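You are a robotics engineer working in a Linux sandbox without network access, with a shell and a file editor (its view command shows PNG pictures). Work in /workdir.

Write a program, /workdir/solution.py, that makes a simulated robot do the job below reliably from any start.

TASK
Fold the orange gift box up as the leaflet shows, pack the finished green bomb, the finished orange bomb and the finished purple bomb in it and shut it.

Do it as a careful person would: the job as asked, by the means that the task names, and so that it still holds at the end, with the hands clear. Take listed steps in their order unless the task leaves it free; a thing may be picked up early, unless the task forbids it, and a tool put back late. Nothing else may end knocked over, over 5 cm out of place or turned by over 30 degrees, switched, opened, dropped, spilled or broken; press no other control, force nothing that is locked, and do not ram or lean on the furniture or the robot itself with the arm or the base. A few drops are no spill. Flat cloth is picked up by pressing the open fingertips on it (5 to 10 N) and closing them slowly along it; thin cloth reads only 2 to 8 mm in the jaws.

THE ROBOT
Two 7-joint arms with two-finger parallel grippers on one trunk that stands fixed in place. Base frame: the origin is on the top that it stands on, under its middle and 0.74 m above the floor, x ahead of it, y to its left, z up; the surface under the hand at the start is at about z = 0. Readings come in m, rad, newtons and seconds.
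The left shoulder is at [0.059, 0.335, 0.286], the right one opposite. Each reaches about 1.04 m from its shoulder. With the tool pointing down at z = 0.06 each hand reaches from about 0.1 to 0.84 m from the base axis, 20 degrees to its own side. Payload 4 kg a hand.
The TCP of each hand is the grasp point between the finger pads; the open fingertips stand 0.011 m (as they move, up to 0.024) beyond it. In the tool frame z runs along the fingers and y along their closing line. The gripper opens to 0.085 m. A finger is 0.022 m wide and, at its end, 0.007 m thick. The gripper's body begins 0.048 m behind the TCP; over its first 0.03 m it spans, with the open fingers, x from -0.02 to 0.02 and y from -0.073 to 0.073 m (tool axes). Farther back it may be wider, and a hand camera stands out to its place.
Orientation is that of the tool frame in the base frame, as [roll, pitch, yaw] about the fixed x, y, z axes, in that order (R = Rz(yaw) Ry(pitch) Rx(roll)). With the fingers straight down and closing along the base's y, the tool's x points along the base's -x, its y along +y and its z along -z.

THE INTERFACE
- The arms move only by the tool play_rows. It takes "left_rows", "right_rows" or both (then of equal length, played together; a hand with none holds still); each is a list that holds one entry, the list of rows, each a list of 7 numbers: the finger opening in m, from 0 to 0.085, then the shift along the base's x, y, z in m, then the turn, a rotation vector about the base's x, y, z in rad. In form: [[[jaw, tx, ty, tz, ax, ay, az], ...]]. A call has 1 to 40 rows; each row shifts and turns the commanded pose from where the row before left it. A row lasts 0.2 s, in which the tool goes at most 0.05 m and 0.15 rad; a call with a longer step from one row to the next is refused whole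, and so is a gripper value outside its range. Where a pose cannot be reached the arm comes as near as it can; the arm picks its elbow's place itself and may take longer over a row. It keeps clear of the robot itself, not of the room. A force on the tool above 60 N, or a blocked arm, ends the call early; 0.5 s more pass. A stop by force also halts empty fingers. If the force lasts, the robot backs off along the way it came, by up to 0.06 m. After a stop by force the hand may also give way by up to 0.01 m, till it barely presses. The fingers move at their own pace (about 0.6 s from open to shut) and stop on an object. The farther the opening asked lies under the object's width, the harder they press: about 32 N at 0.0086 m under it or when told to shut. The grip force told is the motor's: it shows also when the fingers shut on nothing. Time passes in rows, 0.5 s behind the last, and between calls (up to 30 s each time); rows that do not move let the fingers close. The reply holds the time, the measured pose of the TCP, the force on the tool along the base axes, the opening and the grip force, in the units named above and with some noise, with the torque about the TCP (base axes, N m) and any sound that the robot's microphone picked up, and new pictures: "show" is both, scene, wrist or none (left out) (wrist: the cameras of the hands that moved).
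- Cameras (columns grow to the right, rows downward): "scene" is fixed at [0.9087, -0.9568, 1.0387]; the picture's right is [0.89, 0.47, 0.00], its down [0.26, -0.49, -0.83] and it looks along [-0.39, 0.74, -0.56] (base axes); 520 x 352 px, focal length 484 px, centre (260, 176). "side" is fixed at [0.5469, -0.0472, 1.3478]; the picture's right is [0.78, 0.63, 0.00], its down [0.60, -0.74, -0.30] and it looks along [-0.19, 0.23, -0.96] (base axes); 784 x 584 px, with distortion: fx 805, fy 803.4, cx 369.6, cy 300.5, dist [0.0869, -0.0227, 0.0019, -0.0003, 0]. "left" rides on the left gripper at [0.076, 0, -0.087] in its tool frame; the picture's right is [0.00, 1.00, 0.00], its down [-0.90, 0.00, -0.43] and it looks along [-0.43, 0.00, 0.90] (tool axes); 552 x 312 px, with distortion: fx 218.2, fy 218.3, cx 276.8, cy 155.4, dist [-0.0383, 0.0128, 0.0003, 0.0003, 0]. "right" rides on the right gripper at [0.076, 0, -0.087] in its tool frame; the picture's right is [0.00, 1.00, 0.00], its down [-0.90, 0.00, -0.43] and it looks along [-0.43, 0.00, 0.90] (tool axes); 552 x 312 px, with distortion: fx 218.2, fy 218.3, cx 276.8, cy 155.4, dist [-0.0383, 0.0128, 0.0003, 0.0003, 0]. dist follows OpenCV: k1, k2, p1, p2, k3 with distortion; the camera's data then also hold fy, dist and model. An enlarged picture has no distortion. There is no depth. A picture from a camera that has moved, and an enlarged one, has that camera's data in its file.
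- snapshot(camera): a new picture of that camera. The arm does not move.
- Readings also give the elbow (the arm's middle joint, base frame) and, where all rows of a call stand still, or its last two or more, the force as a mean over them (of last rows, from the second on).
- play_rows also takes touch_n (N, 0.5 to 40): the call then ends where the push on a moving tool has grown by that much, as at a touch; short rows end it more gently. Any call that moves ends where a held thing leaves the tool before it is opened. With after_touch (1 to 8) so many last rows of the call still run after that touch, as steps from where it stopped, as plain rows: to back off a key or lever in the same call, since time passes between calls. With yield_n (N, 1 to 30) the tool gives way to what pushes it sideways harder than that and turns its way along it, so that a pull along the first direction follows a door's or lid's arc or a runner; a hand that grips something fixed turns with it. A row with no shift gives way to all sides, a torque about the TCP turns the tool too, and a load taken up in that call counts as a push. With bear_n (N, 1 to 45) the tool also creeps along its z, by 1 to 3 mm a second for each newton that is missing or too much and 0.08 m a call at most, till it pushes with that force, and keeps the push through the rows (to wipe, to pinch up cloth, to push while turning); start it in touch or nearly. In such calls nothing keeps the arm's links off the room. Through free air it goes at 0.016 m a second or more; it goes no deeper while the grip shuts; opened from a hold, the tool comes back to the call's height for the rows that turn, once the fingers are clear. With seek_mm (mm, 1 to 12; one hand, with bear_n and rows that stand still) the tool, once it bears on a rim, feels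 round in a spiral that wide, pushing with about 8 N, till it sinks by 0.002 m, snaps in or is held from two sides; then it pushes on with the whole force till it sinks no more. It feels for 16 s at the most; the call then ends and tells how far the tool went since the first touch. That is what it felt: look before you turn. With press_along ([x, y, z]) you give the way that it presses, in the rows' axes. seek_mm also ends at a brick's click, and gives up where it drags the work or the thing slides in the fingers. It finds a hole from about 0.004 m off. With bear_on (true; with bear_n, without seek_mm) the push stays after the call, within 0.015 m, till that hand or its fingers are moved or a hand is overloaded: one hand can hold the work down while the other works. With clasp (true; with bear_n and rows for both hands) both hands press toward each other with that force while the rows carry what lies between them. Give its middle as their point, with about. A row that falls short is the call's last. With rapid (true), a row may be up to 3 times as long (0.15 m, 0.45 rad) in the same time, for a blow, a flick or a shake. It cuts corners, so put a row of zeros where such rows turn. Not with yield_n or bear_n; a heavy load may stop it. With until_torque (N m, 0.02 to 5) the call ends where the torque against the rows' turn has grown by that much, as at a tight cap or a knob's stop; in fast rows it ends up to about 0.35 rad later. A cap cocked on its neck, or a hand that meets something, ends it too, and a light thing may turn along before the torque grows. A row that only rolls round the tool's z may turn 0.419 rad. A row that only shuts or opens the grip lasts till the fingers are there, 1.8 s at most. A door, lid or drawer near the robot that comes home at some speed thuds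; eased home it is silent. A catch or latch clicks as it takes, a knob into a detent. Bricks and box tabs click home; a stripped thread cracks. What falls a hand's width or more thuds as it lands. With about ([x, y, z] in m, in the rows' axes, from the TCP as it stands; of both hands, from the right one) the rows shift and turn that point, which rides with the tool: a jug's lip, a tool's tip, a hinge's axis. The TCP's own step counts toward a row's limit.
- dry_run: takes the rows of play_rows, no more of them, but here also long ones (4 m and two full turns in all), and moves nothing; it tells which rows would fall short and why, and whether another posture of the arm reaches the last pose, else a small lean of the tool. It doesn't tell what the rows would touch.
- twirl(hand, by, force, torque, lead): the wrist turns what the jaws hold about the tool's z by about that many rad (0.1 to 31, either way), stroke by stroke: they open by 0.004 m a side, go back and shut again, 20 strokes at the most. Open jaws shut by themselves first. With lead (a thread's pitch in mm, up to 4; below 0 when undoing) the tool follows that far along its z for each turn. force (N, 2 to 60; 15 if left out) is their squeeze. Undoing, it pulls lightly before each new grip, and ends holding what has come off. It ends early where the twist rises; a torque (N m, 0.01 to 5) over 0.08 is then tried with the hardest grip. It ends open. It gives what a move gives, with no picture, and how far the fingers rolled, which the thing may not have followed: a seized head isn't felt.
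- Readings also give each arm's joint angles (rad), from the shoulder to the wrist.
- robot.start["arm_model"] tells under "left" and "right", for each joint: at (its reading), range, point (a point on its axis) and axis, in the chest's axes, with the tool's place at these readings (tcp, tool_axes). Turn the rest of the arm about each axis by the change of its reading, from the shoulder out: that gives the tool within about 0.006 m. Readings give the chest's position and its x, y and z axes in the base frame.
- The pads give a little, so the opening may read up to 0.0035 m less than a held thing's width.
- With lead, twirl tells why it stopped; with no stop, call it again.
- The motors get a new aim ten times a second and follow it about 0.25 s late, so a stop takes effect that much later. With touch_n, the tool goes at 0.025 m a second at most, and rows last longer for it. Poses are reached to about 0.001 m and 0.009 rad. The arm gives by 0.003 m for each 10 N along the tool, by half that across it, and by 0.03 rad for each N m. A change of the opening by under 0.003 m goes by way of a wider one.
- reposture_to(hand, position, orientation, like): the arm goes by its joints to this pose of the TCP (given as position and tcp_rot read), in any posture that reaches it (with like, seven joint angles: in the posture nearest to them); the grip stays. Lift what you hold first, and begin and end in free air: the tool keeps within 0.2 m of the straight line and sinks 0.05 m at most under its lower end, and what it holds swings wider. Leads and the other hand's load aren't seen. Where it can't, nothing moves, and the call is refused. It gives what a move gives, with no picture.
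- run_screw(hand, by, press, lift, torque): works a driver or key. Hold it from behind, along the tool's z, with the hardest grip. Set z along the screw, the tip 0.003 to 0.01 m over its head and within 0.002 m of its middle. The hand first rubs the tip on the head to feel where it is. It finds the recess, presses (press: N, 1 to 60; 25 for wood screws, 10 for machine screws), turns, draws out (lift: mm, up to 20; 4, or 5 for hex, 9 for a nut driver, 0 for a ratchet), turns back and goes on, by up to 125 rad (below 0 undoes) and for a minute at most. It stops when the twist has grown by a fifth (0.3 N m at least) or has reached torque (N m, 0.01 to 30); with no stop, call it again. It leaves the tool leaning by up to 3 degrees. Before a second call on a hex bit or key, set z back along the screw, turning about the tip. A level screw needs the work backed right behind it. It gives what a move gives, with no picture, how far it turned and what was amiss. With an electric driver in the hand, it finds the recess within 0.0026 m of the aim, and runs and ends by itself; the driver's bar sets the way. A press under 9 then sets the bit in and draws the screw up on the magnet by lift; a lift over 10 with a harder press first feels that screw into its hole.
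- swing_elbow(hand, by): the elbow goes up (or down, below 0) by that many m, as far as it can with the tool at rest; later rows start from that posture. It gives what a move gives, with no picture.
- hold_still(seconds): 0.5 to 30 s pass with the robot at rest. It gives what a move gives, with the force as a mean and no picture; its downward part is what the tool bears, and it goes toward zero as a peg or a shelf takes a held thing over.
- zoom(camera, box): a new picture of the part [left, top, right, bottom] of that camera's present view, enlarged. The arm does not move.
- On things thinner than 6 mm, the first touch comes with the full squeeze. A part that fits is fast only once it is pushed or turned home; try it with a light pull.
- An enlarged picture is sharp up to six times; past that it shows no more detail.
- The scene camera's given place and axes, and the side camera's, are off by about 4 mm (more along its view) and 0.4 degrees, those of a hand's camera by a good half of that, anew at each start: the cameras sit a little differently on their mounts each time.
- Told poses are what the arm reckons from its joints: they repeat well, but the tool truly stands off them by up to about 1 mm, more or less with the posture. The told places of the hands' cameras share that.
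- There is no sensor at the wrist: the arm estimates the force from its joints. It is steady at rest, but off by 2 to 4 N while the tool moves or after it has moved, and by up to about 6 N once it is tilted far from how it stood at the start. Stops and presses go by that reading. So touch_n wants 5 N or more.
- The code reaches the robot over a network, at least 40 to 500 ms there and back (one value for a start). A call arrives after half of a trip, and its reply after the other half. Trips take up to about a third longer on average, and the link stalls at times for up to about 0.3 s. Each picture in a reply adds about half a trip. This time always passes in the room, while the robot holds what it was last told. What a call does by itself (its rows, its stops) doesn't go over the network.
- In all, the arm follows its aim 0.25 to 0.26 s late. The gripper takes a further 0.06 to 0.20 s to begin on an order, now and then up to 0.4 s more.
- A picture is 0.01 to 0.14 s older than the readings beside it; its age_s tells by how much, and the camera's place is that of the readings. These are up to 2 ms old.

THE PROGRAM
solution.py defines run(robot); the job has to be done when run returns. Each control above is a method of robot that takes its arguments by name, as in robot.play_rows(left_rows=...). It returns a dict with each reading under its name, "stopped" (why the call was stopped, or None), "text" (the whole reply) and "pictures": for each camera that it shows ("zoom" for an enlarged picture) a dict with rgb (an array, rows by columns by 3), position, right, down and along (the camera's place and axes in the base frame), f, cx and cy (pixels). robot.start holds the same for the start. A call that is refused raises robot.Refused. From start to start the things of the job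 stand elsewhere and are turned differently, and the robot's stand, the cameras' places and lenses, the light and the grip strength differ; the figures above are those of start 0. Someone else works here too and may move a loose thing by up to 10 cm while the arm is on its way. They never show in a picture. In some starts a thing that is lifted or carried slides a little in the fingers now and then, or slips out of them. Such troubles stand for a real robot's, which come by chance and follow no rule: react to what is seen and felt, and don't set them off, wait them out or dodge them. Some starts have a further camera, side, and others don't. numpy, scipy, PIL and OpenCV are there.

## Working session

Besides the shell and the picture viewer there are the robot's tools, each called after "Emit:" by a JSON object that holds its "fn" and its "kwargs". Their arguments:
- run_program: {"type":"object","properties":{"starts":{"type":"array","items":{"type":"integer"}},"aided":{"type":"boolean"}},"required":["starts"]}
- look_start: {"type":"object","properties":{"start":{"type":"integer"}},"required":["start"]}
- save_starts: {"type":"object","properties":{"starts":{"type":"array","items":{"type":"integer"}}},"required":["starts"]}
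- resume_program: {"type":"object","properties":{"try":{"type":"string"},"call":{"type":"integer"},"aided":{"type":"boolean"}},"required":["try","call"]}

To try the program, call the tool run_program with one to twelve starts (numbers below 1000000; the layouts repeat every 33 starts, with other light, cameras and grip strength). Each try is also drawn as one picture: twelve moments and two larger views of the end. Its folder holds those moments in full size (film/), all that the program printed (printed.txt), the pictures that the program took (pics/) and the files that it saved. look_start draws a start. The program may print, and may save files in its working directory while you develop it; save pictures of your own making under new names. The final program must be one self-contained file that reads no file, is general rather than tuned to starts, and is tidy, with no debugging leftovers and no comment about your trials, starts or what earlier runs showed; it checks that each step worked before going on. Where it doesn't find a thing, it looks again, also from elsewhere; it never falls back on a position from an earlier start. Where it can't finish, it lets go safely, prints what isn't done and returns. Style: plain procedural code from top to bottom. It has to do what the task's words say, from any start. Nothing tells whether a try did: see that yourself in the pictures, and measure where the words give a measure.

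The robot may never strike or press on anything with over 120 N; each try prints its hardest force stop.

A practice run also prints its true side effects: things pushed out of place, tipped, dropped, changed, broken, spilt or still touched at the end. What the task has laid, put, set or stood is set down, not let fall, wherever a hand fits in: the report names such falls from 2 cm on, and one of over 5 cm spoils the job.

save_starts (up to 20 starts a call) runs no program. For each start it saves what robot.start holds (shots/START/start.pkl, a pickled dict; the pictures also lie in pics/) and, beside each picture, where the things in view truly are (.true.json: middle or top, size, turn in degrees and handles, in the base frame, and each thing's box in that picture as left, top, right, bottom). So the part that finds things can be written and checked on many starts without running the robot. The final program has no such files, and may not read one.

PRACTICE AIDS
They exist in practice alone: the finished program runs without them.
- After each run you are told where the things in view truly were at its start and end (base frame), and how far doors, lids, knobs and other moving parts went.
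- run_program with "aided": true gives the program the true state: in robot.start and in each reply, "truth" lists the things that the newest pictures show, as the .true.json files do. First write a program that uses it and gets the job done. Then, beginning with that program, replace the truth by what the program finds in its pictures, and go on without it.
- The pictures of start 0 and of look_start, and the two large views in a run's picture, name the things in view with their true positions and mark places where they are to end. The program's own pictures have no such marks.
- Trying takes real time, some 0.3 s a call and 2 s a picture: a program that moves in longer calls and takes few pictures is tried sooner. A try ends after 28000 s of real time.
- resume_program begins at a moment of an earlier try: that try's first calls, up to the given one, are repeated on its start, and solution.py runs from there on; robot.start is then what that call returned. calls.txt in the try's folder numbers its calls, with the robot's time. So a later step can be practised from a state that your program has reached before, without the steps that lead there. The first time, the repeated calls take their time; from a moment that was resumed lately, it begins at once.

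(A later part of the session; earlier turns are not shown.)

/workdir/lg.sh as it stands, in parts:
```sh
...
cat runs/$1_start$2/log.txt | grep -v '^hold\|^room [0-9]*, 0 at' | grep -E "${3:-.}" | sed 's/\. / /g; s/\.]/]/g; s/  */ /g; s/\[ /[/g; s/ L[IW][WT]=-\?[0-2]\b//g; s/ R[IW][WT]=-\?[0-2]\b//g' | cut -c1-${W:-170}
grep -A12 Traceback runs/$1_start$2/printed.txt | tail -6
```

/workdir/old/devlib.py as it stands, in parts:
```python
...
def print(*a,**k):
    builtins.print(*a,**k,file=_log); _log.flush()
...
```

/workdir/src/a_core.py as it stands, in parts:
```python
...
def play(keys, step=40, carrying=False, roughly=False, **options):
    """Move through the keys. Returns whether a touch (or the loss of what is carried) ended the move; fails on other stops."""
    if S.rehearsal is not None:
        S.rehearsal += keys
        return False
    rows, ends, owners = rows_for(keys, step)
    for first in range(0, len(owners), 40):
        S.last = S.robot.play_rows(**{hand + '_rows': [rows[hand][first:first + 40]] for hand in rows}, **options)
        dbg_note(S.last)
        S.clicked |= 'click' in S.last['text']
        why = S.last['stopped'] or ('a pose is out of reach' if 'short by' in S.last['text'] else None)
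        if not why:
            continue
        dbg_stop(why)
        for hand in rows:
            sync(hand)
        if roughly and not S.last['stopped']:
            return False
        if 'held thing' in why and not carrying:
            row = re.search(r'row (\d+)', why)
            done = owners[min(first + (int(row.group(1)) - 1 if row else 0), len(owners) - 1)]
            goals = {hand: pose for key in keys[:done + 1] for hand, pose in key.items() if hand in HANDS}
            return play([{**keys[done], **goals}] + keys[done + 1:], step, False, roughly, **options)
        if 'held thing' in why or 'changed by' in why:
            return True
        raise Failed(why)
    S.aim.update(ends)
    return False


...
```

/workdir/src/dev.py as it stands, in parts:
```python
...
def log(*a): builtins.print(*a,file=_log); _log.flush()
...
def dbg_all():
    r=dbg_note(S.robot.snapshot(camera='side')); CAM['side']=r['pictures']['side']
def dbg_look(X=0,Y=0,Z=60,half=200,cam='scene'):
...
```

Emit:
{"fn": "run_program", "kwargs": {"starts": [6,0,10], "aided": true}}

```text
start 6: the program ran to its end; ended at 1064 s after 389 calls; force stops 0; side effects: none; picture: runs/050_start6/film.png
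truly, at the start (base frame, m): orange gift box middle [0.31, -0.227, 0.001], turned 61.0 degrees; finished green bomb middle [0.393, 0.239, 0.038], turned 96.0 degrees; orange gift box inside top [0.307, -0.225, 0.003], turned 61.0 degrees; finished orange bomb middle [0.303, 0.245, 0.038], turned 74.0 degrees; finished purple bomb middle [0.213, 0.252, 0.038], turned 91.0 degrees; orange gift box right front ear middle [0.445, -0.156, 0.001], turned to -0.0 degrees (shut 90.0, open 0.0); orange gift box right outer wall middle [0.379, -0.103, 0.001], turned to -0.0 degrees (shut 90.0, open 0.0); orange gift box right wall top middle [0.397, -0.07, 0.001], turned to -0.0 degrees (shut 90.0, open 0.0); orange gift box front wall middle [0.385, -0.268, 0.001], turned to 0.0 degrees (shut 90.0, open 0.0); orange gift box right inner wall middle [0.415, -0.039, 0.001], turned to -0.0 degrees (shut 90.0, open 0.0); orange gift box right back ear middle [0.299, -0.075, 0.001], turned to 0.0 degrees (shut 90.0, open 0.0); orange gift box back wall middle [0.236, -0.185, 0.001], turned to -0.0 degrees (shut 90.0, open 0.0); orange gift box left front ear middle [0.322, -0.378, 0.001], turned to -0.0 degrees (shut 90.0, open 0.0); orange gift box right lid wing middle [0.222, -0.037, 0.001], turned to 0.0 degrees (shut 90.0, open 0.0); gift board middle [0.303, 0.245, 0.006], turned 86.0 degrees; orange gift box left outer wall middle [0.242, -0.35, 0.001], turned to -0.0 degrees (shut 90.0, open 0.0)
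truly, at the end (base frame, m): orange gift box middle [0.351, -0.139, 0.001], turned 101.0 degrees; finished green bomb middle [0.343, -0.075, 0.029], turned 92.0 degrees; orange gift box inside top [0.347, -0.14, 0.003], turned 101.0 degrees; finished orange bomb middle [0.364, -0.2, 0.029], turned 68.0 degrees; finished purple bomb middle [0.353, -0.136, 0.029], turned 95.0 degrees; orange gift box left lid wing middle [0.375, -0.233, 0.077], turned to 89.8 degrees (shut 90.0, open 0.0); orange gift box left wall top middle [0.371, -0.241, 0.07], turned to 91.3 degrees (shut 90.0, open 0.0); orange gift box tuck flap middle [0.411, -0.127, 0.116], turned to 54.8 degrees (shut 90.0, open 0.0); orange gift box lid middle [0.342, -0.141, 0.098], turned to 54.2 degrees (shut 90.0, open 0.0); orange gift box left outer wall middle [0.372, -0.244, 0.036], turned to 89.6 degrees (shut 90.0, open 0.0); orange gift box left inner wall middle [0.37, -0.238, 0.036], turned to 88.1 degrees (shut 90.0, open 0.0); orange gift box left back ear middle [0.344, -0.247, 0.033], turned to 89.5 degrees (shut 90.0, open 0.0); orange gift box left front ear middle [0.398, -0.236, 0.033], turned to 89.6 degrees (shut 90.0, open 0.0); gift board middle [0.303, 0.245, 0.006], turned 86.0 degrees; orange gift box back wall middle [0.301, -0.149, 0.036], turned to 91.1 degrees (shut 90.0, open 0.0); orange gift box front wall middle [0.4, -0.129, 0.035], turned to 91.1 degrees (shut 90.0, open 0.0)
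truly, parts that move: orange gift box right front ear turns from 90 (shut) to 0 (open) degrees: -0 at the start, -41.8 to 157.1 on the way, 89.5 at the end; orange gift box right outer wall turns from 90 (shut) to 0 (open) degrees: -0 at the start, -0 to 90.4 on the way, 89.6 at the end; orange gift box right wall top turns from 90 (shut) to 0 (open) degrees: -0 at the start, -0 to 100.4 on the way, 84.5 at the end; orange gift box front wall turns from 90 (shut) to 0 (open) degrees: 0 at the start, 0 to 153.6 on the way, 91.1 at the end; orange gift box right inner wall turns from 90 (shut) to 0 (open) degrees: -0 at the start, -0 to 108.6 on the way, 94.8 at the end; orange gift box right back ear turns from 90 (shut) to 0 (open) degrees: 0 at the start, -36.8 to 160.4 on the way, 89.5 at the end; orange gift box back wall turns from 90 (shut) to 0 (open) degrees: -0 at the start, -0.3 to 152 on the way, 91.1 at the end; orange gift box left front ear turns from 90 (shut) to 0 (open) degrees: -0 at the start, -41.8 to 161.4 on the way, 89.6 at the end
Not done: shutting the lid

start 0: the program ran to its end; ended at 969 s after 369 calls; force stops 0; side effects: none; picture: runs/050_start0/film.png
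truly, at the start (base frame, m): orange gift box middle [0.319, 0.187, 0.001], turned 115.0 degrees; finished green bomb middle [0.327, 0.549, 0.038], turned 84.0 degrees; orange gift box inside top [0.315, 0.185, 0.003], turned 115.0 degrees; finished orange bomb middle [0.24, 0.574, 0.038], turned 62.0 degrees; finished purple bomb middle [0.154, 0.599, 0.038], turned 79.0 degrees; orange gift box left outer wall middle [0.379, 0.059, 0.001], turned to -0.0 degrees (shut 90.0, open 0.0); orange gift box left wall top middle [0.395, 0.026, 0.001], turned to -0.0 degrees (shut 90.0, open 0.0); orange gift box left back ear middle [0.297, 0.037, 0.001], turned to 0.0 degrees (shut 90.0, open 0.0); orange gift box left inner wall middle [0.411, -0.007, 0.001], turned to -0.0 degrees (shut 90.0, open 0.0); orange gift box left front ear middle [0.449, 0.108, 0.001], turned to -0.0 degrees (shut 90.0, open 0.0); orange gift box back wall middle [0.242, 0.15, 0.001], turned to -0.0 degrees (shut 90.0, open 0.0); orange gift box left lid wing middle [0.218, 0.004, 0.001], turned to 0.0 degrees (shut 90.0, open 0.0); orange gift box front wall middle [0.396, 0.223, 0.001], turned to 0.0 degrees (shut 90.0, open 0.0); orange gift box lid middle [0.166, 0.115, 0.001], turned to -0.0 degrees (shut 90.0, open 0.0); orange gift box right back ear middle [0.189, 0.266, 0.001], turned to 0.0 degrees (shut 90.0, open 0.0); orange gift box right outer wall middle [0.258, 0.315, 0.001], turned to -0.0 degrees (shut 90.0, open 0.0)
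truly, at the end (base frame, m): orange gift box middle [0.383, 0.104, 0.001], turned 79.0 degrees; finished green bomb middle [0.396, 0.166, 0.029], turned 99.0 degrees; orange gift box inside top [0.379, 0.105, 0.003], turned 79.0 degrees; finished orange bomb middle [0.374, 0.039, 0.029], turned 65.0 degrees; finished purple bomb middle [0.381, 0.104, 0.029], turned 76.0 degrees; orange gift box right lid wing middle [0.407, 0.199, 0.076], turned to 89.3 degrees (shut 90.0, open 0.0); orange gift box right wall top middle [0.403, 0.206, 0.07], turned to 86.4 degrees (shut 90.0, open 0.0); orange gift box tuck flap middle [0.445, 0.092, 0.136], turned to 11.7 degrees (shut 90.0, open 0.0); orange gift box right outer wall middle [0.404, 0.209, 0.036], turned to 89.6 degrees (shut 90.0, open 0.0); orange gift box right back ear middle [0.376, 0.212, 0.033], turned to 89.5 degrees (shut 90.0, open 0.0); orange gift box right inner wall middle [0.402, 0.203, 0.037], turned to 93.0 degrees (shut 90.0, open 0.0); orange gift box lid middle [0.375, 0.105, 0.097], turned to 55.7 degrees (shut 90.0, open 0.0); orange gift box right front ear middle [0.435, 0.2, 0.037], turned to 89.8 degrees (shut 90.0, open 0.0); orange gift box back wall middle [0.334, 0.113, 0.036], turned to 91.1 degrees (shut 90.0, open 0.0); orange gift box front wall middle [0.438, 0.093, 0.035], turned to 82.6 degrees (shut 90.0, open 0.0); orange gift box left lid wing middle [0.37, 0.007, 0.076], turned to 89.1 degrees (shut 90.0, open 0.0)
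truly, parts that move: orange gift box left outer wall turns from 90 (shut) to 0 (open) degrees: -0 at the start, -0 to 90.4 on the way, 89.6 at the end; orange gift box left wall top turns from 90 (shut) to 0 (open) degrees: -0 at the start, -0 to 100.7 on the way, 85.1 at the end; orange gift box left back ear turns from 90 (shut) to 0 (open) degrees: 0 at the start, -27.6 to 158.8 on the way, 89.5 at the end; orange gift box left inner wall turns from 90 (shut) to 0 (open) degrees: -0 at the start, -0 to 107.8 on the way, 94.3 at the end; orange gift box left front ear turns from 90 (shut) to 0 (open) degrees: -0 at the start, -27.6 to 158.4 on the way, 89.5 at the end; orange gift box back wall turns from 90 (shut) to 0 (open) degrees: -0 at the start, -0 to 149.9 on the way, 91.1 at the end; orange gift box left lid wing turns from 90 (shut) to 0 (open) degrees: 0 at the start, 0 to 172 on the way, 89.1 at the end; orange gift box front wall turns from 90 (shut) to 0 (open) degrees: 0 at the start, -0.2 to 150.3 on the way, 82.6 at the end
Not done: shutting the lid

start 10: the program ran to its end; ended at 918 s after 336 calls; force stops 0; side effects: none; picture: runs/050_start10/film.png
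truly, at the start (base frame, m): orange gift box middle [0.182, -0.135, 0.001], turned 119.0 degrees; finished green bomb middle [0.196, 0.302, 0.038], turned -166.0 degrees; orange gift box inside top [0.178, -0.137, 0.003], turned 119.0 degrees; finished orange bomb middle [0.202, 0.212, 0.038], turned 172.0 degrees; finished purple bomb middle [0.207, 0.122, 0.038], turned -171.0 degrees; orange gift box left front ear middle [0.317, -0.204, 0.001], turned to -0.0 degrees (shut 90.0, open 0.0); orange gift box front wall middle [0.256, -0.093, 0.001], turned to 0.0 degrees (shut 90.0, open 0.0); orange gift box left outer wall middle [0.251, -0.258, 0.001], turned to -0.0 degrees (shut 90.0, open 0.0); orange gift box left wall top middle [0.269, -0.29, 0.001], turned to -0.0 degrees (shut 90.0, open 0.0); orange gift box left inner wall middle [0.287, -0.322, 0.001], turned to -0.0 degrees (shut 90.0, open 0.0); gift board middle [0.202, 0.212, 0.006], turned -176.0 degrees; orange gift box right front ear middle [0.193, 0.017, 0.001], turned to -0.0 degrees (shut 90.0, open 0.0); orange gift box left back ear middle [0.171, -0.286, 0.001], turned to 0.0 degrees (shut 90.0, open 0.0); orange gift box back wall middle [0.107, -0.176, 0.001], turned to -0.0 degrees (shut 90.0, open 0.0)
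truly, at the end (base frame, m): orange gift box middle [0.31, -0.187, 0.001], turned 88.0 degrees; finished green bomb middle [0.196, 0.302, 0.038], turned -166.0 degrees; orange gift box inside top [0.306, -0.187, 0.003], turned 88.0 degrees; finished orange bomb middle [0.202, 0.212, 0.038], turned 172.0 degrees; finished purple bomb middle [0.207, 0.122, 0.038], turned -171.0 degrees; orange gift box left lid wing middle [0.244, -0.282, 0.125], turned to 91.9 degrees (shut 90.0, open 0.0); orange gift box left wall top middle [0.307, -0.292, 0.07], turned to 84.0 degrees (shut 90.0, open 0.0); orange gift box tuck flap middle [0.179, -0.183, 0.178], turned to -13.8 degrees (shut 90.0, open 0.0); orange gift box left front ear middle [0.336, -0.293, 0.034], turned to 89.5 degrees (shut 90.0, open 0.0); orange gift box left inner wall middle [0.307, -0.288, 0.037], turned to 95.3 degrees (shut 90.0, open 0.0); orange gift box left outer wall middle [0.307, -0.295, 0.036], turned to 89.6 degrees (shut 90.0, open 0.0); orange gift box lid middle [0.225, -0.185, 0.112], turned to -22.0 degrees (shut 90.0, open 0.0); orange gift box left back ear middle [0.274, -0.29, 0.037], turned to 89.9 degrees (shut 90.0, open 0.0); orange gift box front wall middle [0.361, -0.189, 0.035], turned to 90.3 degrees (shut 90.0, open 0.0); orange gift box right lid wing middle [0.25, -0.089, 0.125], turned to 91.4 degrees (shut 90.0, open 0.0); orange gift box back wall middle [0.254, -0.186, 0.035], turned to 82.1 degrees (shut 90.0, open 0.0)
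truly, parts that move: orange gift box left front ear turns from 90 (shut) to 0 (open) degrees: -0 at the start, -45.1 to 157 on the way, 89.5 at the end; orange gift box front wall turns from 90 (shut) to 0 (open) degrees: 0 at the start, 0 to 154.4 on the way, 90.3 at the end; orange gift box left outer wall turns from 90 (shut) to 0 (open) degrees: -0 at the start, -0.1 to 90.4 on the way, 89.6 at the end; orange gift box left wall top turns from 90 (shut) to 0 (open) degrees: -0 at the start, -1.9 to 100.1 on the way, 84 at the end; orange gift box left inner wall turns from 90 (shut) to 0 (open) degrees: -0 at the start, -0.1 to 97.4 on the way, 95.3 at the end; orange gift box right front ear turns from 90 (shut) to 0 (open) degrees: -0 at the start, -45.1 to 155 on the way, 89.3 at the end; orange gift box left back ear turns from 90 (shut) to 0 (open) degrees: 0 at the start, -51.1 to 160.2 on the way, 89.9 at the end; orange gift box back wall turns from 90 (shut) to 0 (open) degrees: -0 at the start, -0.1 to 155.6 on the way, 82.1 at the end
Not done: creasing the tuck
```

```bash
cd /workdir; cat > lg.py <<'E'
"""lg.py RUN START [from-pattern] [keys]: condensed log; only angles that changed by >=2 since last shown"""
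import sys,re
run,st=sys.argv[1:3]; frm=sys.argv[3] if len(sys.argv)>3 else ''; skip=sys.argv[4] if len(sys.argv)>4 else '^hold|^room \\d+, 0 at|^touched|^at |^closed|^ear|^edge'
on=not frm; last={}; lb=''
for l in open(f'runs/{run}_start{st}/log.txt'):
    l=re.sub(r'\s+',' ',l).replace('. ',' ').replace('.]',']').replace('[ ','[').strip()
    if frm and re.search(frm,l): on=True
    if not on or re.search(skip,l): continue
    a={k:int(v) for k,v in re.findall(r' ([A-Z]{1,3})=(-?\d+)',l)}; l=re.sub(r' [A-Z]{1,3}=-?\d+','',l)
    m=re.search(r' \[[-\d t]+\]$',l)
    if m:
        ch={k:a.get(k,0) for k in {*a,*last} if abs(a.get(k,0)-last.get(k,0))>=(2 if k in('BW','FW','L','TF') else 4)}; last.update(ch)
        if m.group(0)==lb: l=l[:m.start()]
        lb=m.group(0); l+=''.join(f' {k}={v}' for k,v in sorted(ch.items()))
    print(l[:230])
t=open(f'runs/{run}_start{st}/printed.txt').read()
if 'Traceback' in t: print(t[t.index('Traceback'):][-700:])
E
python3 lg.py 050 6; echo; python3 lg.py 050 0 '== turning a wing' ; echo; python3 lg.py 050 10 '== turning a wing'
```

```text
layout 6
room -49, 27 at [395 -194 91] [310 -227 61]
pushed to [366.6 -246.3 67.8] l [-44 298 131] F[0 -1 -2] g0 [366 -244 68]
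pushed to [387.2 -159.8 83.7] r [-261 -28 130] F[0 0 -2] g0 [406 -165 77]
pushed to [402.8 -197.9 91.8] l [168 179 130] F[0 -1 -1] g0 [391 -210 87]
pushed to [394 -194.5 91.2] r [-260 -27 129] F[-0 1 1] g0 [392 -195 90]
lifted r [-40 -137 -1] F[0 2 1] g0 [392 -198 90] FW=19
== creasing the front wall
== creasing the back wall [389 -200 90 t23] BW=23 FW=22
stood l [112 229 110] F[-1 -0 -0] g0 [394 -200 89] BW=48
held l [49 10 25] F[1 3 9] g0 [396 -200 89] BW=152 LBE=-37 RBE=-37
== standing the back wall up [395 -200 89] BW=91 LBE=-19 RBE=-19 TF=-2
held l [30 -15 23] F[3 -4 7] g0 [394 -201 89] FW=154 LFE=-42 RFE=-42
== standing the front wall up [394 -200 89] FW=92 LFE=-21 RFE=-21
room -12, 31 at [400 -240 85]
carried to [400 -240 85] r [31 -51 199] F[-0 -1 0] g36 [400 -240 85] BW=89 FW=90
== turning the ears in [402 -240 85] BW=79 FW=85 RBE=94 RFE=92
room -55, 30 at [355 -188 92]
carried to [355 -188 92] r [30 -51 200] F[0 0 -0] g36 [356 -188 92] FW=90
== turning the ears in [357 -190 92] BW=82 FW=85 LBE=90 LFE=95
lifted r [-268 -21 3] F[-0 -1 -2] g0 [358 -191 92] LOW=11 LWT=8
== creasing a side flap
== squaring the walls [359 -192 91] BW=88 FW=92
rolled r [-105 -10 35] F[-3 -1 -7] g12 [360 -195 91] LFE=89 LIW=98 LOW=90 LWT=75
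SOUND heard: click
down r [-107 -11 31] F[-7 4 33] g8 LIW=86 LWT=95
== rolling a side wall
lifted l [269 -21 4] F[1 0 0] g0 [361 -194 91] ROW=12 RWT=6
== creasing a side flap [361 -195 91]
rolled l [103 -10 32] F[-4 0 -1] g12 [362 -194 92] RBE=90 RIW=102 ROW=90 RWT=73
SOUND heard: click
down l [105 -11 26] F[9 5 21] g8 RIW=96 RWT=84
== rolling a side wall [363 -195 92]
== turning a wing in [364 -195 92] RLW=100
== turning a wing in [365 -197 92] LLW=99
bent r [-45 129 138] F[-4 3 6] g2 [367 -199 92] BW=85 L=-49 TF=89
STOP stopped in row 3 (left hand): the held thing left the tool; the commanded pose is now the measured one
== creasing the tuck [367 -200 92] L=-22
room -42, 32 at [345 -140 99]
carried to [345 -140 99] l [29 -50 200] F[1 0 -1] g36 [344 -140 99] LWT=91 TF=44
grip green left 0 9
down l [13 -1 26] F[0 1 -2] g52
== packing the green bomb
grip orange right 0 9
down r [-14 -2 25] F[-1 -1 0] g50
== packing the orange bomb
grip purple right 0 9
down r [3 -3 26] F[1 0 2] g51
== packing the purple bomb
upright l [-52 1 168] F[1 1 3] g0 BW=90 L=-4 TF=99
tucked l [-53 -67 74] F[1 -0 0] g0 [342 -139 100] L=36 TF=93
== shutting the lid [351 -139 101] L=54 LLW=90 RLW=89 TF=55
end
clock 1063.6 {'green': array([64., -4., 29]), 'orange': array([-62., -1., 29]), 'purple': array([3., -3., 29])}

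== turning a wing in [409 137 88] BW=90 FW=90 LBE=90 LFE=90 LIW=95 LLW=101 LOW=90 LWT=85 RBE=90 RFE=90 RIW=93 ROW=90 RWT=87 TF=-3
== turning a wing in [410 138 89] RLW=101
bent l [43 128 137] F[2 4 5] g2 [412 140 89] BW=86 L=-51 TF=91
STOP stopped in row 3 (right hand): the held thing left the tool; the commanded pose is now the measured one
== creasing the tuck [412 139 89] L=-25
room -38, 30 at [375 106 81]
carried to [375 106 81] l [-30 -51 201] F[1 1 -0] g36 [374 105 81] TF=46
grip green left 0 -9
down l [15 -5 26] F[-2 1 4] g51
== packing the green bomb
grip orange left 0 -9
down l [-16 -4 25] F[0 1 -0] g50
== packing the orange bomb
grip purple left 0 -9
down l [0 -2 25] F[-0 -0 1] g52
== packing the purple bomb
upright r [47 -2 161] F[1 1 3] g0 BW=90 L=6 TF=100
tucked r [49 -67 68] F[1 3 2] g0 [371 105 81] FW=83 L=38 TF=92
== shutting the lid [383 104 79] L=56 LLW=89 RLW=89 TF=12
end
clock 968.5 {'green': array([63., -1., 29]), 'orange': array([-66., -4., 29]), 'purple': array([-0., 2., 29])}

== turning a wing in [316 -272 88] BW=82 FW=90 LBE=90 LFE=90 LIW=96 LOW=90 LWT=84 RBE=89 RFE=89 RIW=60 RLW=92 ROW=51 RWT=56 TF=-4
room -18, 28 at [290 -246 92]
carried to [290 -246 92] l [27 -51 196] F[1 1 -1] g36 [289 -245 92]
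== turning a wing in [290 -247 92] LLW=92
room -22, 29 at [310 -186 88]
carried to [310 -186 88] l [33 -49 195] F[-2 2 0] g36 [309 -186 88]
bent r [-45 128 136] F[-2 -2 1] g0 [309 -187 88] L=-40 TF=-14
== creasing the tuck [309 -186 88] L=-22 ROW=44
bent r [-46 128 136] F[-0 -0 -1] g0 [310 -187 88] L=-40
== creasing the tuck L=-22
end
clock 917.6 {'green': array([485., 131., 38]), 'orange': array([395., 122., 38]), 'purple': array([305., 114., 38])}
```

```bash
cd /workdir; python3 lg.py 050 10 | sed -n '1,/turning a wing/p' | tail -42; sed -n '60,80p' old/f_shut_045.py; sed -n '/^60/,$p' runs/045*/log.txt | cut -c1-130
```

```text
layout 10
room -37, 12 at [325 -194 85] [182 -135 119]
pushed to [197.7 -198.1 115.2] r [264 -28 131] F[-0 -1 0] g0 [197 -176 117]
pushed to [278.5 -196.6 110.4] l [140 216 130] F[2 1 -0] g0 [276 -192 108]
pushed to [327.5 -198.7 83.9] l [187 65 130] F[1 0 -1] g0 [330 -205 85]
lifted r [-40 -138 0] F[1 -1 2] g0 [330 -207 85] FW=20
== creasing the front wall [330 -206 85]
room 7, 12 at [325 -194 85]
== creasing the back wall [326 -208 85 t23] BW=23 FW=22
room 3, 12 at [325 -194 85]
stood l [114 230 109] F[-1 1 -0] g0 [331 -208 85] BW=48
held l [51 10 23] F[-0 3 6] g0 [332 -208 85] BW=156 LBE=-51 RBE=-51
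== standing the back wall up BW=94 LBE=-28 RBE=-28 TF=-3
room 4, 12 at [325 -194 85]
held l [32 -15 23] F[0 -2 6] g0 FW=154 LFE=-45 RFE=-45
== standing the front wall up FW=92 LFE=-23 RFE=-23
room -37, 27 at [315 -348 88]
carried to [315 -348 88] r [-31 -50 198] F[-0 -2 -1] g36 [314 -348 88] BW=91 FW=90
== turning the ears in [315 -349 88] BW=81 FW=86 RBE=92 RFE=91
room -78, 32 at [255 -266 92]
carried to [255 -266 92] r [29 -48 199] F[-0 -1 -2] g36 [253 -265 92] FW=90
== turning the ears in [254 -267 92] FW=87 LBE=94 LFE=92
room -24, 27 at [305 -252 95]
carried to [305 -252 95] l [31 -49 195] F[-0 1 -0] g36 [303 -253 95] FW=90
lifted r [-267 -22 3] F[-1 -1 2] g0 [304 -256 95] LIW=7 LOW=11 LWT=6
== creasing a side flap
== squaring the walls [305 -257 95] BW=89
rolled r [-105 -9 35] F[-1 -1 -4] g13 [306 -260 95] LBE=89 LIW=94 LOW=90 LWT=78
SOUND heard: click
down r [-107 -11 22] F[-6 -1 12] g8 LWT=83
== rolling a side wall [306 -259 95]
lifted l [267 -22 4] F[1 1 -0] g0 [307 -259 95] ROW=13 RWT=5
== creasing a side flap
rolled l [102 -10 33] F[-4 -0 -4] g13 [308 -258 95] RIW=97 ROW=89 RWT=76
down l [104 -12 24] F[5 2 14] g9 RIW=109 RWT=70
== rolling a side wall [308 -259 95] RIW=103
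room -27, 27 at [315 -272 88]
carried to [315 -272 88] r [29 -51 198] F[0 0 -0] g36 [315 -272 88]
== turning a wing in [316 -272 88] BW=82 RIW=60 RLW=92 ROW=51 RWT=56
    for first, last in ((102, 140), (140, 167), (168, 178), (178, 188)):
        play([{pusher: on_tuck(a), stopper: stop(66, 53)} for a in np.arange(first, last, 2)])
        dbg('a %d' % last, pusher)
    dbg_view(0, 0, 100, 150, az=180, el=10)
    wait(8)
    here = S.aim[pusher]
    for d in (5, 10, 15, 25):
        play([{pusher: shifted(here, *(turn(z=S.box[2]) @ [0, -d, 1.5])), stopper: stop(66, 53), 'rows': 4}])
        dbg('out %d' % d, pusher)
    dbg_look(0, 0, 70, 150)
    if A().get('TF', 0) < 95: return
    move(pusher, [at(side, -45, -75, 150, lean=8), at(side, 0, -15, 150, lean=8)])
    dbg('above', pusher)
    move(pusher, [at(side, 0, 51 - 84 * sin(a) + 1.25 * cos(a), 70.7 + 84 * cos(a), lean=8, x=11 * np.clip((90 - a) / 15, 0, 1)) for a in range(44, 95, 3)])
    dbg('shut', pusher)
    wait(15)
    move(pusher, [(at(side, 0, -33, 95, lean=8), 12), at(side, 0, -33, 150, lean=8)])
    dbg('released', pusher)
    move(stopper, [stop(66, 66), stop(160, 66)])
60 l [-48 35 196] F[1 1 6] g0 [352 -194 91] BW=88 FW=91 L=-15 LLW=99 RLW=98 TF=76
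upright l [-48 -0 166] F[-2 1 6] g0 [352 -194 91] BW=90 FW=91 L=-2 LLW=99 RLW=98 TF=100
a 140 l [-49 -22 138] F[ 2 -5 9] g0 [352 -194 91 t1] BW=90 FW=91 L=18 LLW=99 RLW=98 TF=114
a 167 l [-48 -45 101] F[-0 -5 8] g0 [351 -193 92] BW=88 FW=91 L=46 LLW=99 RLW=98 TF=114
a 178 l [-48 -49 86] F[ 2 -5 6] g0 [351 -193 92] BW=88 FW=91 L=55 LLW=99 RLW=98 TF=114
a 188 l [-48 -50 71] F[ 1 -6 4] g0 [350 -193 92] BW=88 FW=91 L=64 LLW=99 RLW=92 TF=114
out 5 l [-48 -51 71] F[-0 -3 3] g0 [351 -193 92] BW=89 FW=91 L=64 LLW=99 RLW=92 TF=114
out 10 l [-49 -55 72] F[-1 -0 5] g0 [351 -193 92] BW=90 FW=91 L=61 LLW=99 RLW=92 TF=111
out 15 l [-50 -59 72] F[-1 3 2] g0 [351 -193 92] BW=90 FW=91 L=60 LLW=99 RLW=92 TF=108
out 25 l [-50 -69 71] F[-1 1 3] g0 [351 -193 92] BW=90 FW=91 L=60 LLW=99 RLW=92 TF=108
above l [ 1 -14 151] F[ 2 -1 2] g0 [351 -193 92] BW=90 FW=91 L=60 LLW=99 RLW=92 TF=108
shut l [ 0 -33 69] F[1 1 5] g0 [355 -194 92] BW=91 FW=89 L=91 LLW=89 RLW=89 TF=88
released l [ 1 -33 151] F[2 1 0] g0 [355 -194 92] BW=91 FW=89 L=91 LLW=89 RLW=89 TF=88
end  [355 -194 92] BW=91 FW=89 L=91 LLW=89 RLW=89 TF=88
green [65. -3. 29.] t0 orange [-64.  -2.  29.] t0 purple [-1. -6. 29.] t0
```

```bash
cd /workdir; for s in 10 6 0; do grep -h "^rolled\|^down [lr] \[ *-\?10\|click\|^edge" runs/050_start$s/log.txt | sed 's/\. / /g; s/  */ /g; s/ [LR][BF]E=[0-9]*//g; s/ TF=.*//' | cut -c1-130; done; grep -n "" runs/050_start10/calls.txt | awk -F: '$1>215 && $1<290 {printf "%s;", $2}' | sed 's/ s / /g; s/play_rows/p/g; s/snapshot/s/g'
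```

```text
edge r [-124 -10 114] F[-1 -0 0] g0 [306 -258 95] BW=89 FW=90 LIW=12 LOW=79 LWT=12
rolled r [-105 -9 35] F[-1 -1 -4] g13 [306 -260 95] BW=89 FW=90 LIW=94 LOW=90 LWT=78
 SOUND heard: click
down r [-107 -11 22] F[-6 -1 12] g8 [306 -260 95] BW=89 FW=90 LIW=97 LOW=90 LWT=83
edge l [123 -11 114] F[-1 -1 -1] g0 [308 -259 95] BW=89 FW=90 LIW=96 LOW=90 LWT=83 RIW=6 ROW=81 RWT=11
rolled l [102 -10 33] F[-4 -0 -4] g13 [308 -258 95] BW=89 FW=90 LIW=96 LOW=90 LWT=83 RIW=97 ROW=89 RWT=76
down l [104 -12 24] F[ 5 2 14] g9 [308 -258 95] BW=89 FW=90 LIW=96 LOW=90 LWT=83 RIW=109 ROW=90 RWT=70
edge r [-125 -9 113] F[-2 0 1] g0 [360 -193 91] BW=88 FW=92 LIW=8 LOW=79 LWT=14
rolled r [-105 -10 35] F[-3 -1 -7] g12 [360 -195 91] BW=88 FW=91 LIW=98 LOW=90 LWT=75
 SOUND heard: click
down r [-107 -11 31] F[-7 4 33] g8 [360 -195 91] BW=88 FW=91 LIW=86 LOW=90 LWT=95
edge l [125 -10 113] F[ 1 -0 1] g0 [362 -194 92] BW=88 FW=91 LIW=86 LOW=90 LWT=93 RIW=6 ROW=81 RWT=12
rolled l [103 -10 32] F[-4 0 -1] g12 [362 -194 92] BW=88 FW=91 LIW=86 LOW=90 LWT=93 RIW=102 ROW=90 RWT=73
 SOUND heard: click
down l [105 -11 26] F[ 9 5 21] g8 [362 -194 92] BW=88 FW=91 LIW=86 LOW=90 LWT=93 RIW=96 ROW=90 RWT=84
edge l [126 -12 113] F[ 1 0 -0] g0 [404 137 89] BW=89 FW=90 RIW=8 ROW=79 RWT=13
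rolled l [105 -12 33] F[-2 -1 -2] g13 [404 138 89] BW=89 FW=90 RIW=96 ROW=89 RWT=76
 SOUND heard: click
down l [107 -14 25] F[ 5 4 24] g8 [405 139 89] BW=89 FW=90 RIW=94 ROW=90 RWT=87
edge r [-124 -10 114] F[-0 1 -2] g0 [407 138 89] BW=89 FW=90 LIW=9 LOW=79 LWT=12 RIW=93 ROW=90 RWT=87
rolled r [-103 -11 33] F[ 2 2 -1] g14 [408 137 89] BW=89 FW=90 LIW=93 LOW=89 LWT=78 RIW=93 ROW=90 RWT=87
 SOUND heard: click
down r [-106 -13 21] F[-3 0 10] g8 [408 137 89] BW=89 FW=90 LIW=96 LOW=90 LWT=84 RIW=93 ROW=90 RWT=87
216 590.0 p;217 592.3 p;218 594.1 p;219 594.3 s;220 594.5 s;221 600.4 p;222 601.9 p;223 610.6 p;224 619.2 p;225 623.5 p;226 629.5 p;227 630.6 p;228 631.8 p;229 635.9 p;230 636.0 s;231 636.2 s;232 637.1 p;233 637.3 s;234 637.5 s;235 642.0 p;236 644.1 p;237 646.0 p;238 646.1 s;239 646.3 s;240 654.4 p;241 657.1 p;242 658.7 p;243 660.4 p;244 661.6 p;245 662.9 p;246 664.8 p;247 667.5 p;248 672.1 p;249 673.2 p;250 674.4 p;251 678.5 p;252 678.6 s;253 678.8 s;254 687.3 p;255 691.5 p;256 693.8 p;257 697.4 p;258 702.6 p;259 702.8 s;260 703.0 s;261 707.3 p;262 709.5 p;263 711.3 p;264 711.4 s;265 711.6 s;266 719.5 p;267 725.2 hold_still;268 730.8 p;269 732.2 p;270 733.5 p;271 737.5 p;272 737.7 s;273 737.9 s;274 746.3 p;275 749.9 p;276 752.1 p;277 755.5 p;278 761.5 p;279 761.6 s;280 761.9 s;281 766.2 p;282 768.1 p;283 770.0 p;284 770.1 s;285 770.3 s;286 778.0 p;287 783.7 hold_still;288 789.3 p;289 790.6 p;
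```

```bash
cd /workdir; ls; wc -l src/*.py aided.py
```

```text
__pycache__
aided.py
col.py
e7.py
e8.py
e9.py
feas.py
l1.py
l2.py
last.sh
lay.py
lg.py
lg.sh
loc.py
log.txt
maps.py
mk.sh
mont.py
old
pics
plan0.py
plan1.py
rec.py
runs
shots
show_true.py
sim.py
solution.py
src
start0
t1.py
t2.py
t3.py
t4.py
t5.py
t6.py
t7.py
t8.py
t9.py
tab.py
tables.json
true_poses.json
v
vis.py
world.py
  233 src/a_core.py
   64 src/b_model.py
   21 src/c_see.py
  209 src/d_fold.py
  246 src/d_place.py
   42 src/dev.py
   73 src/e_pack.py
   43 src/f_shut.py
  185 src/g_main.py
   58 aided.py
 1174 total
```

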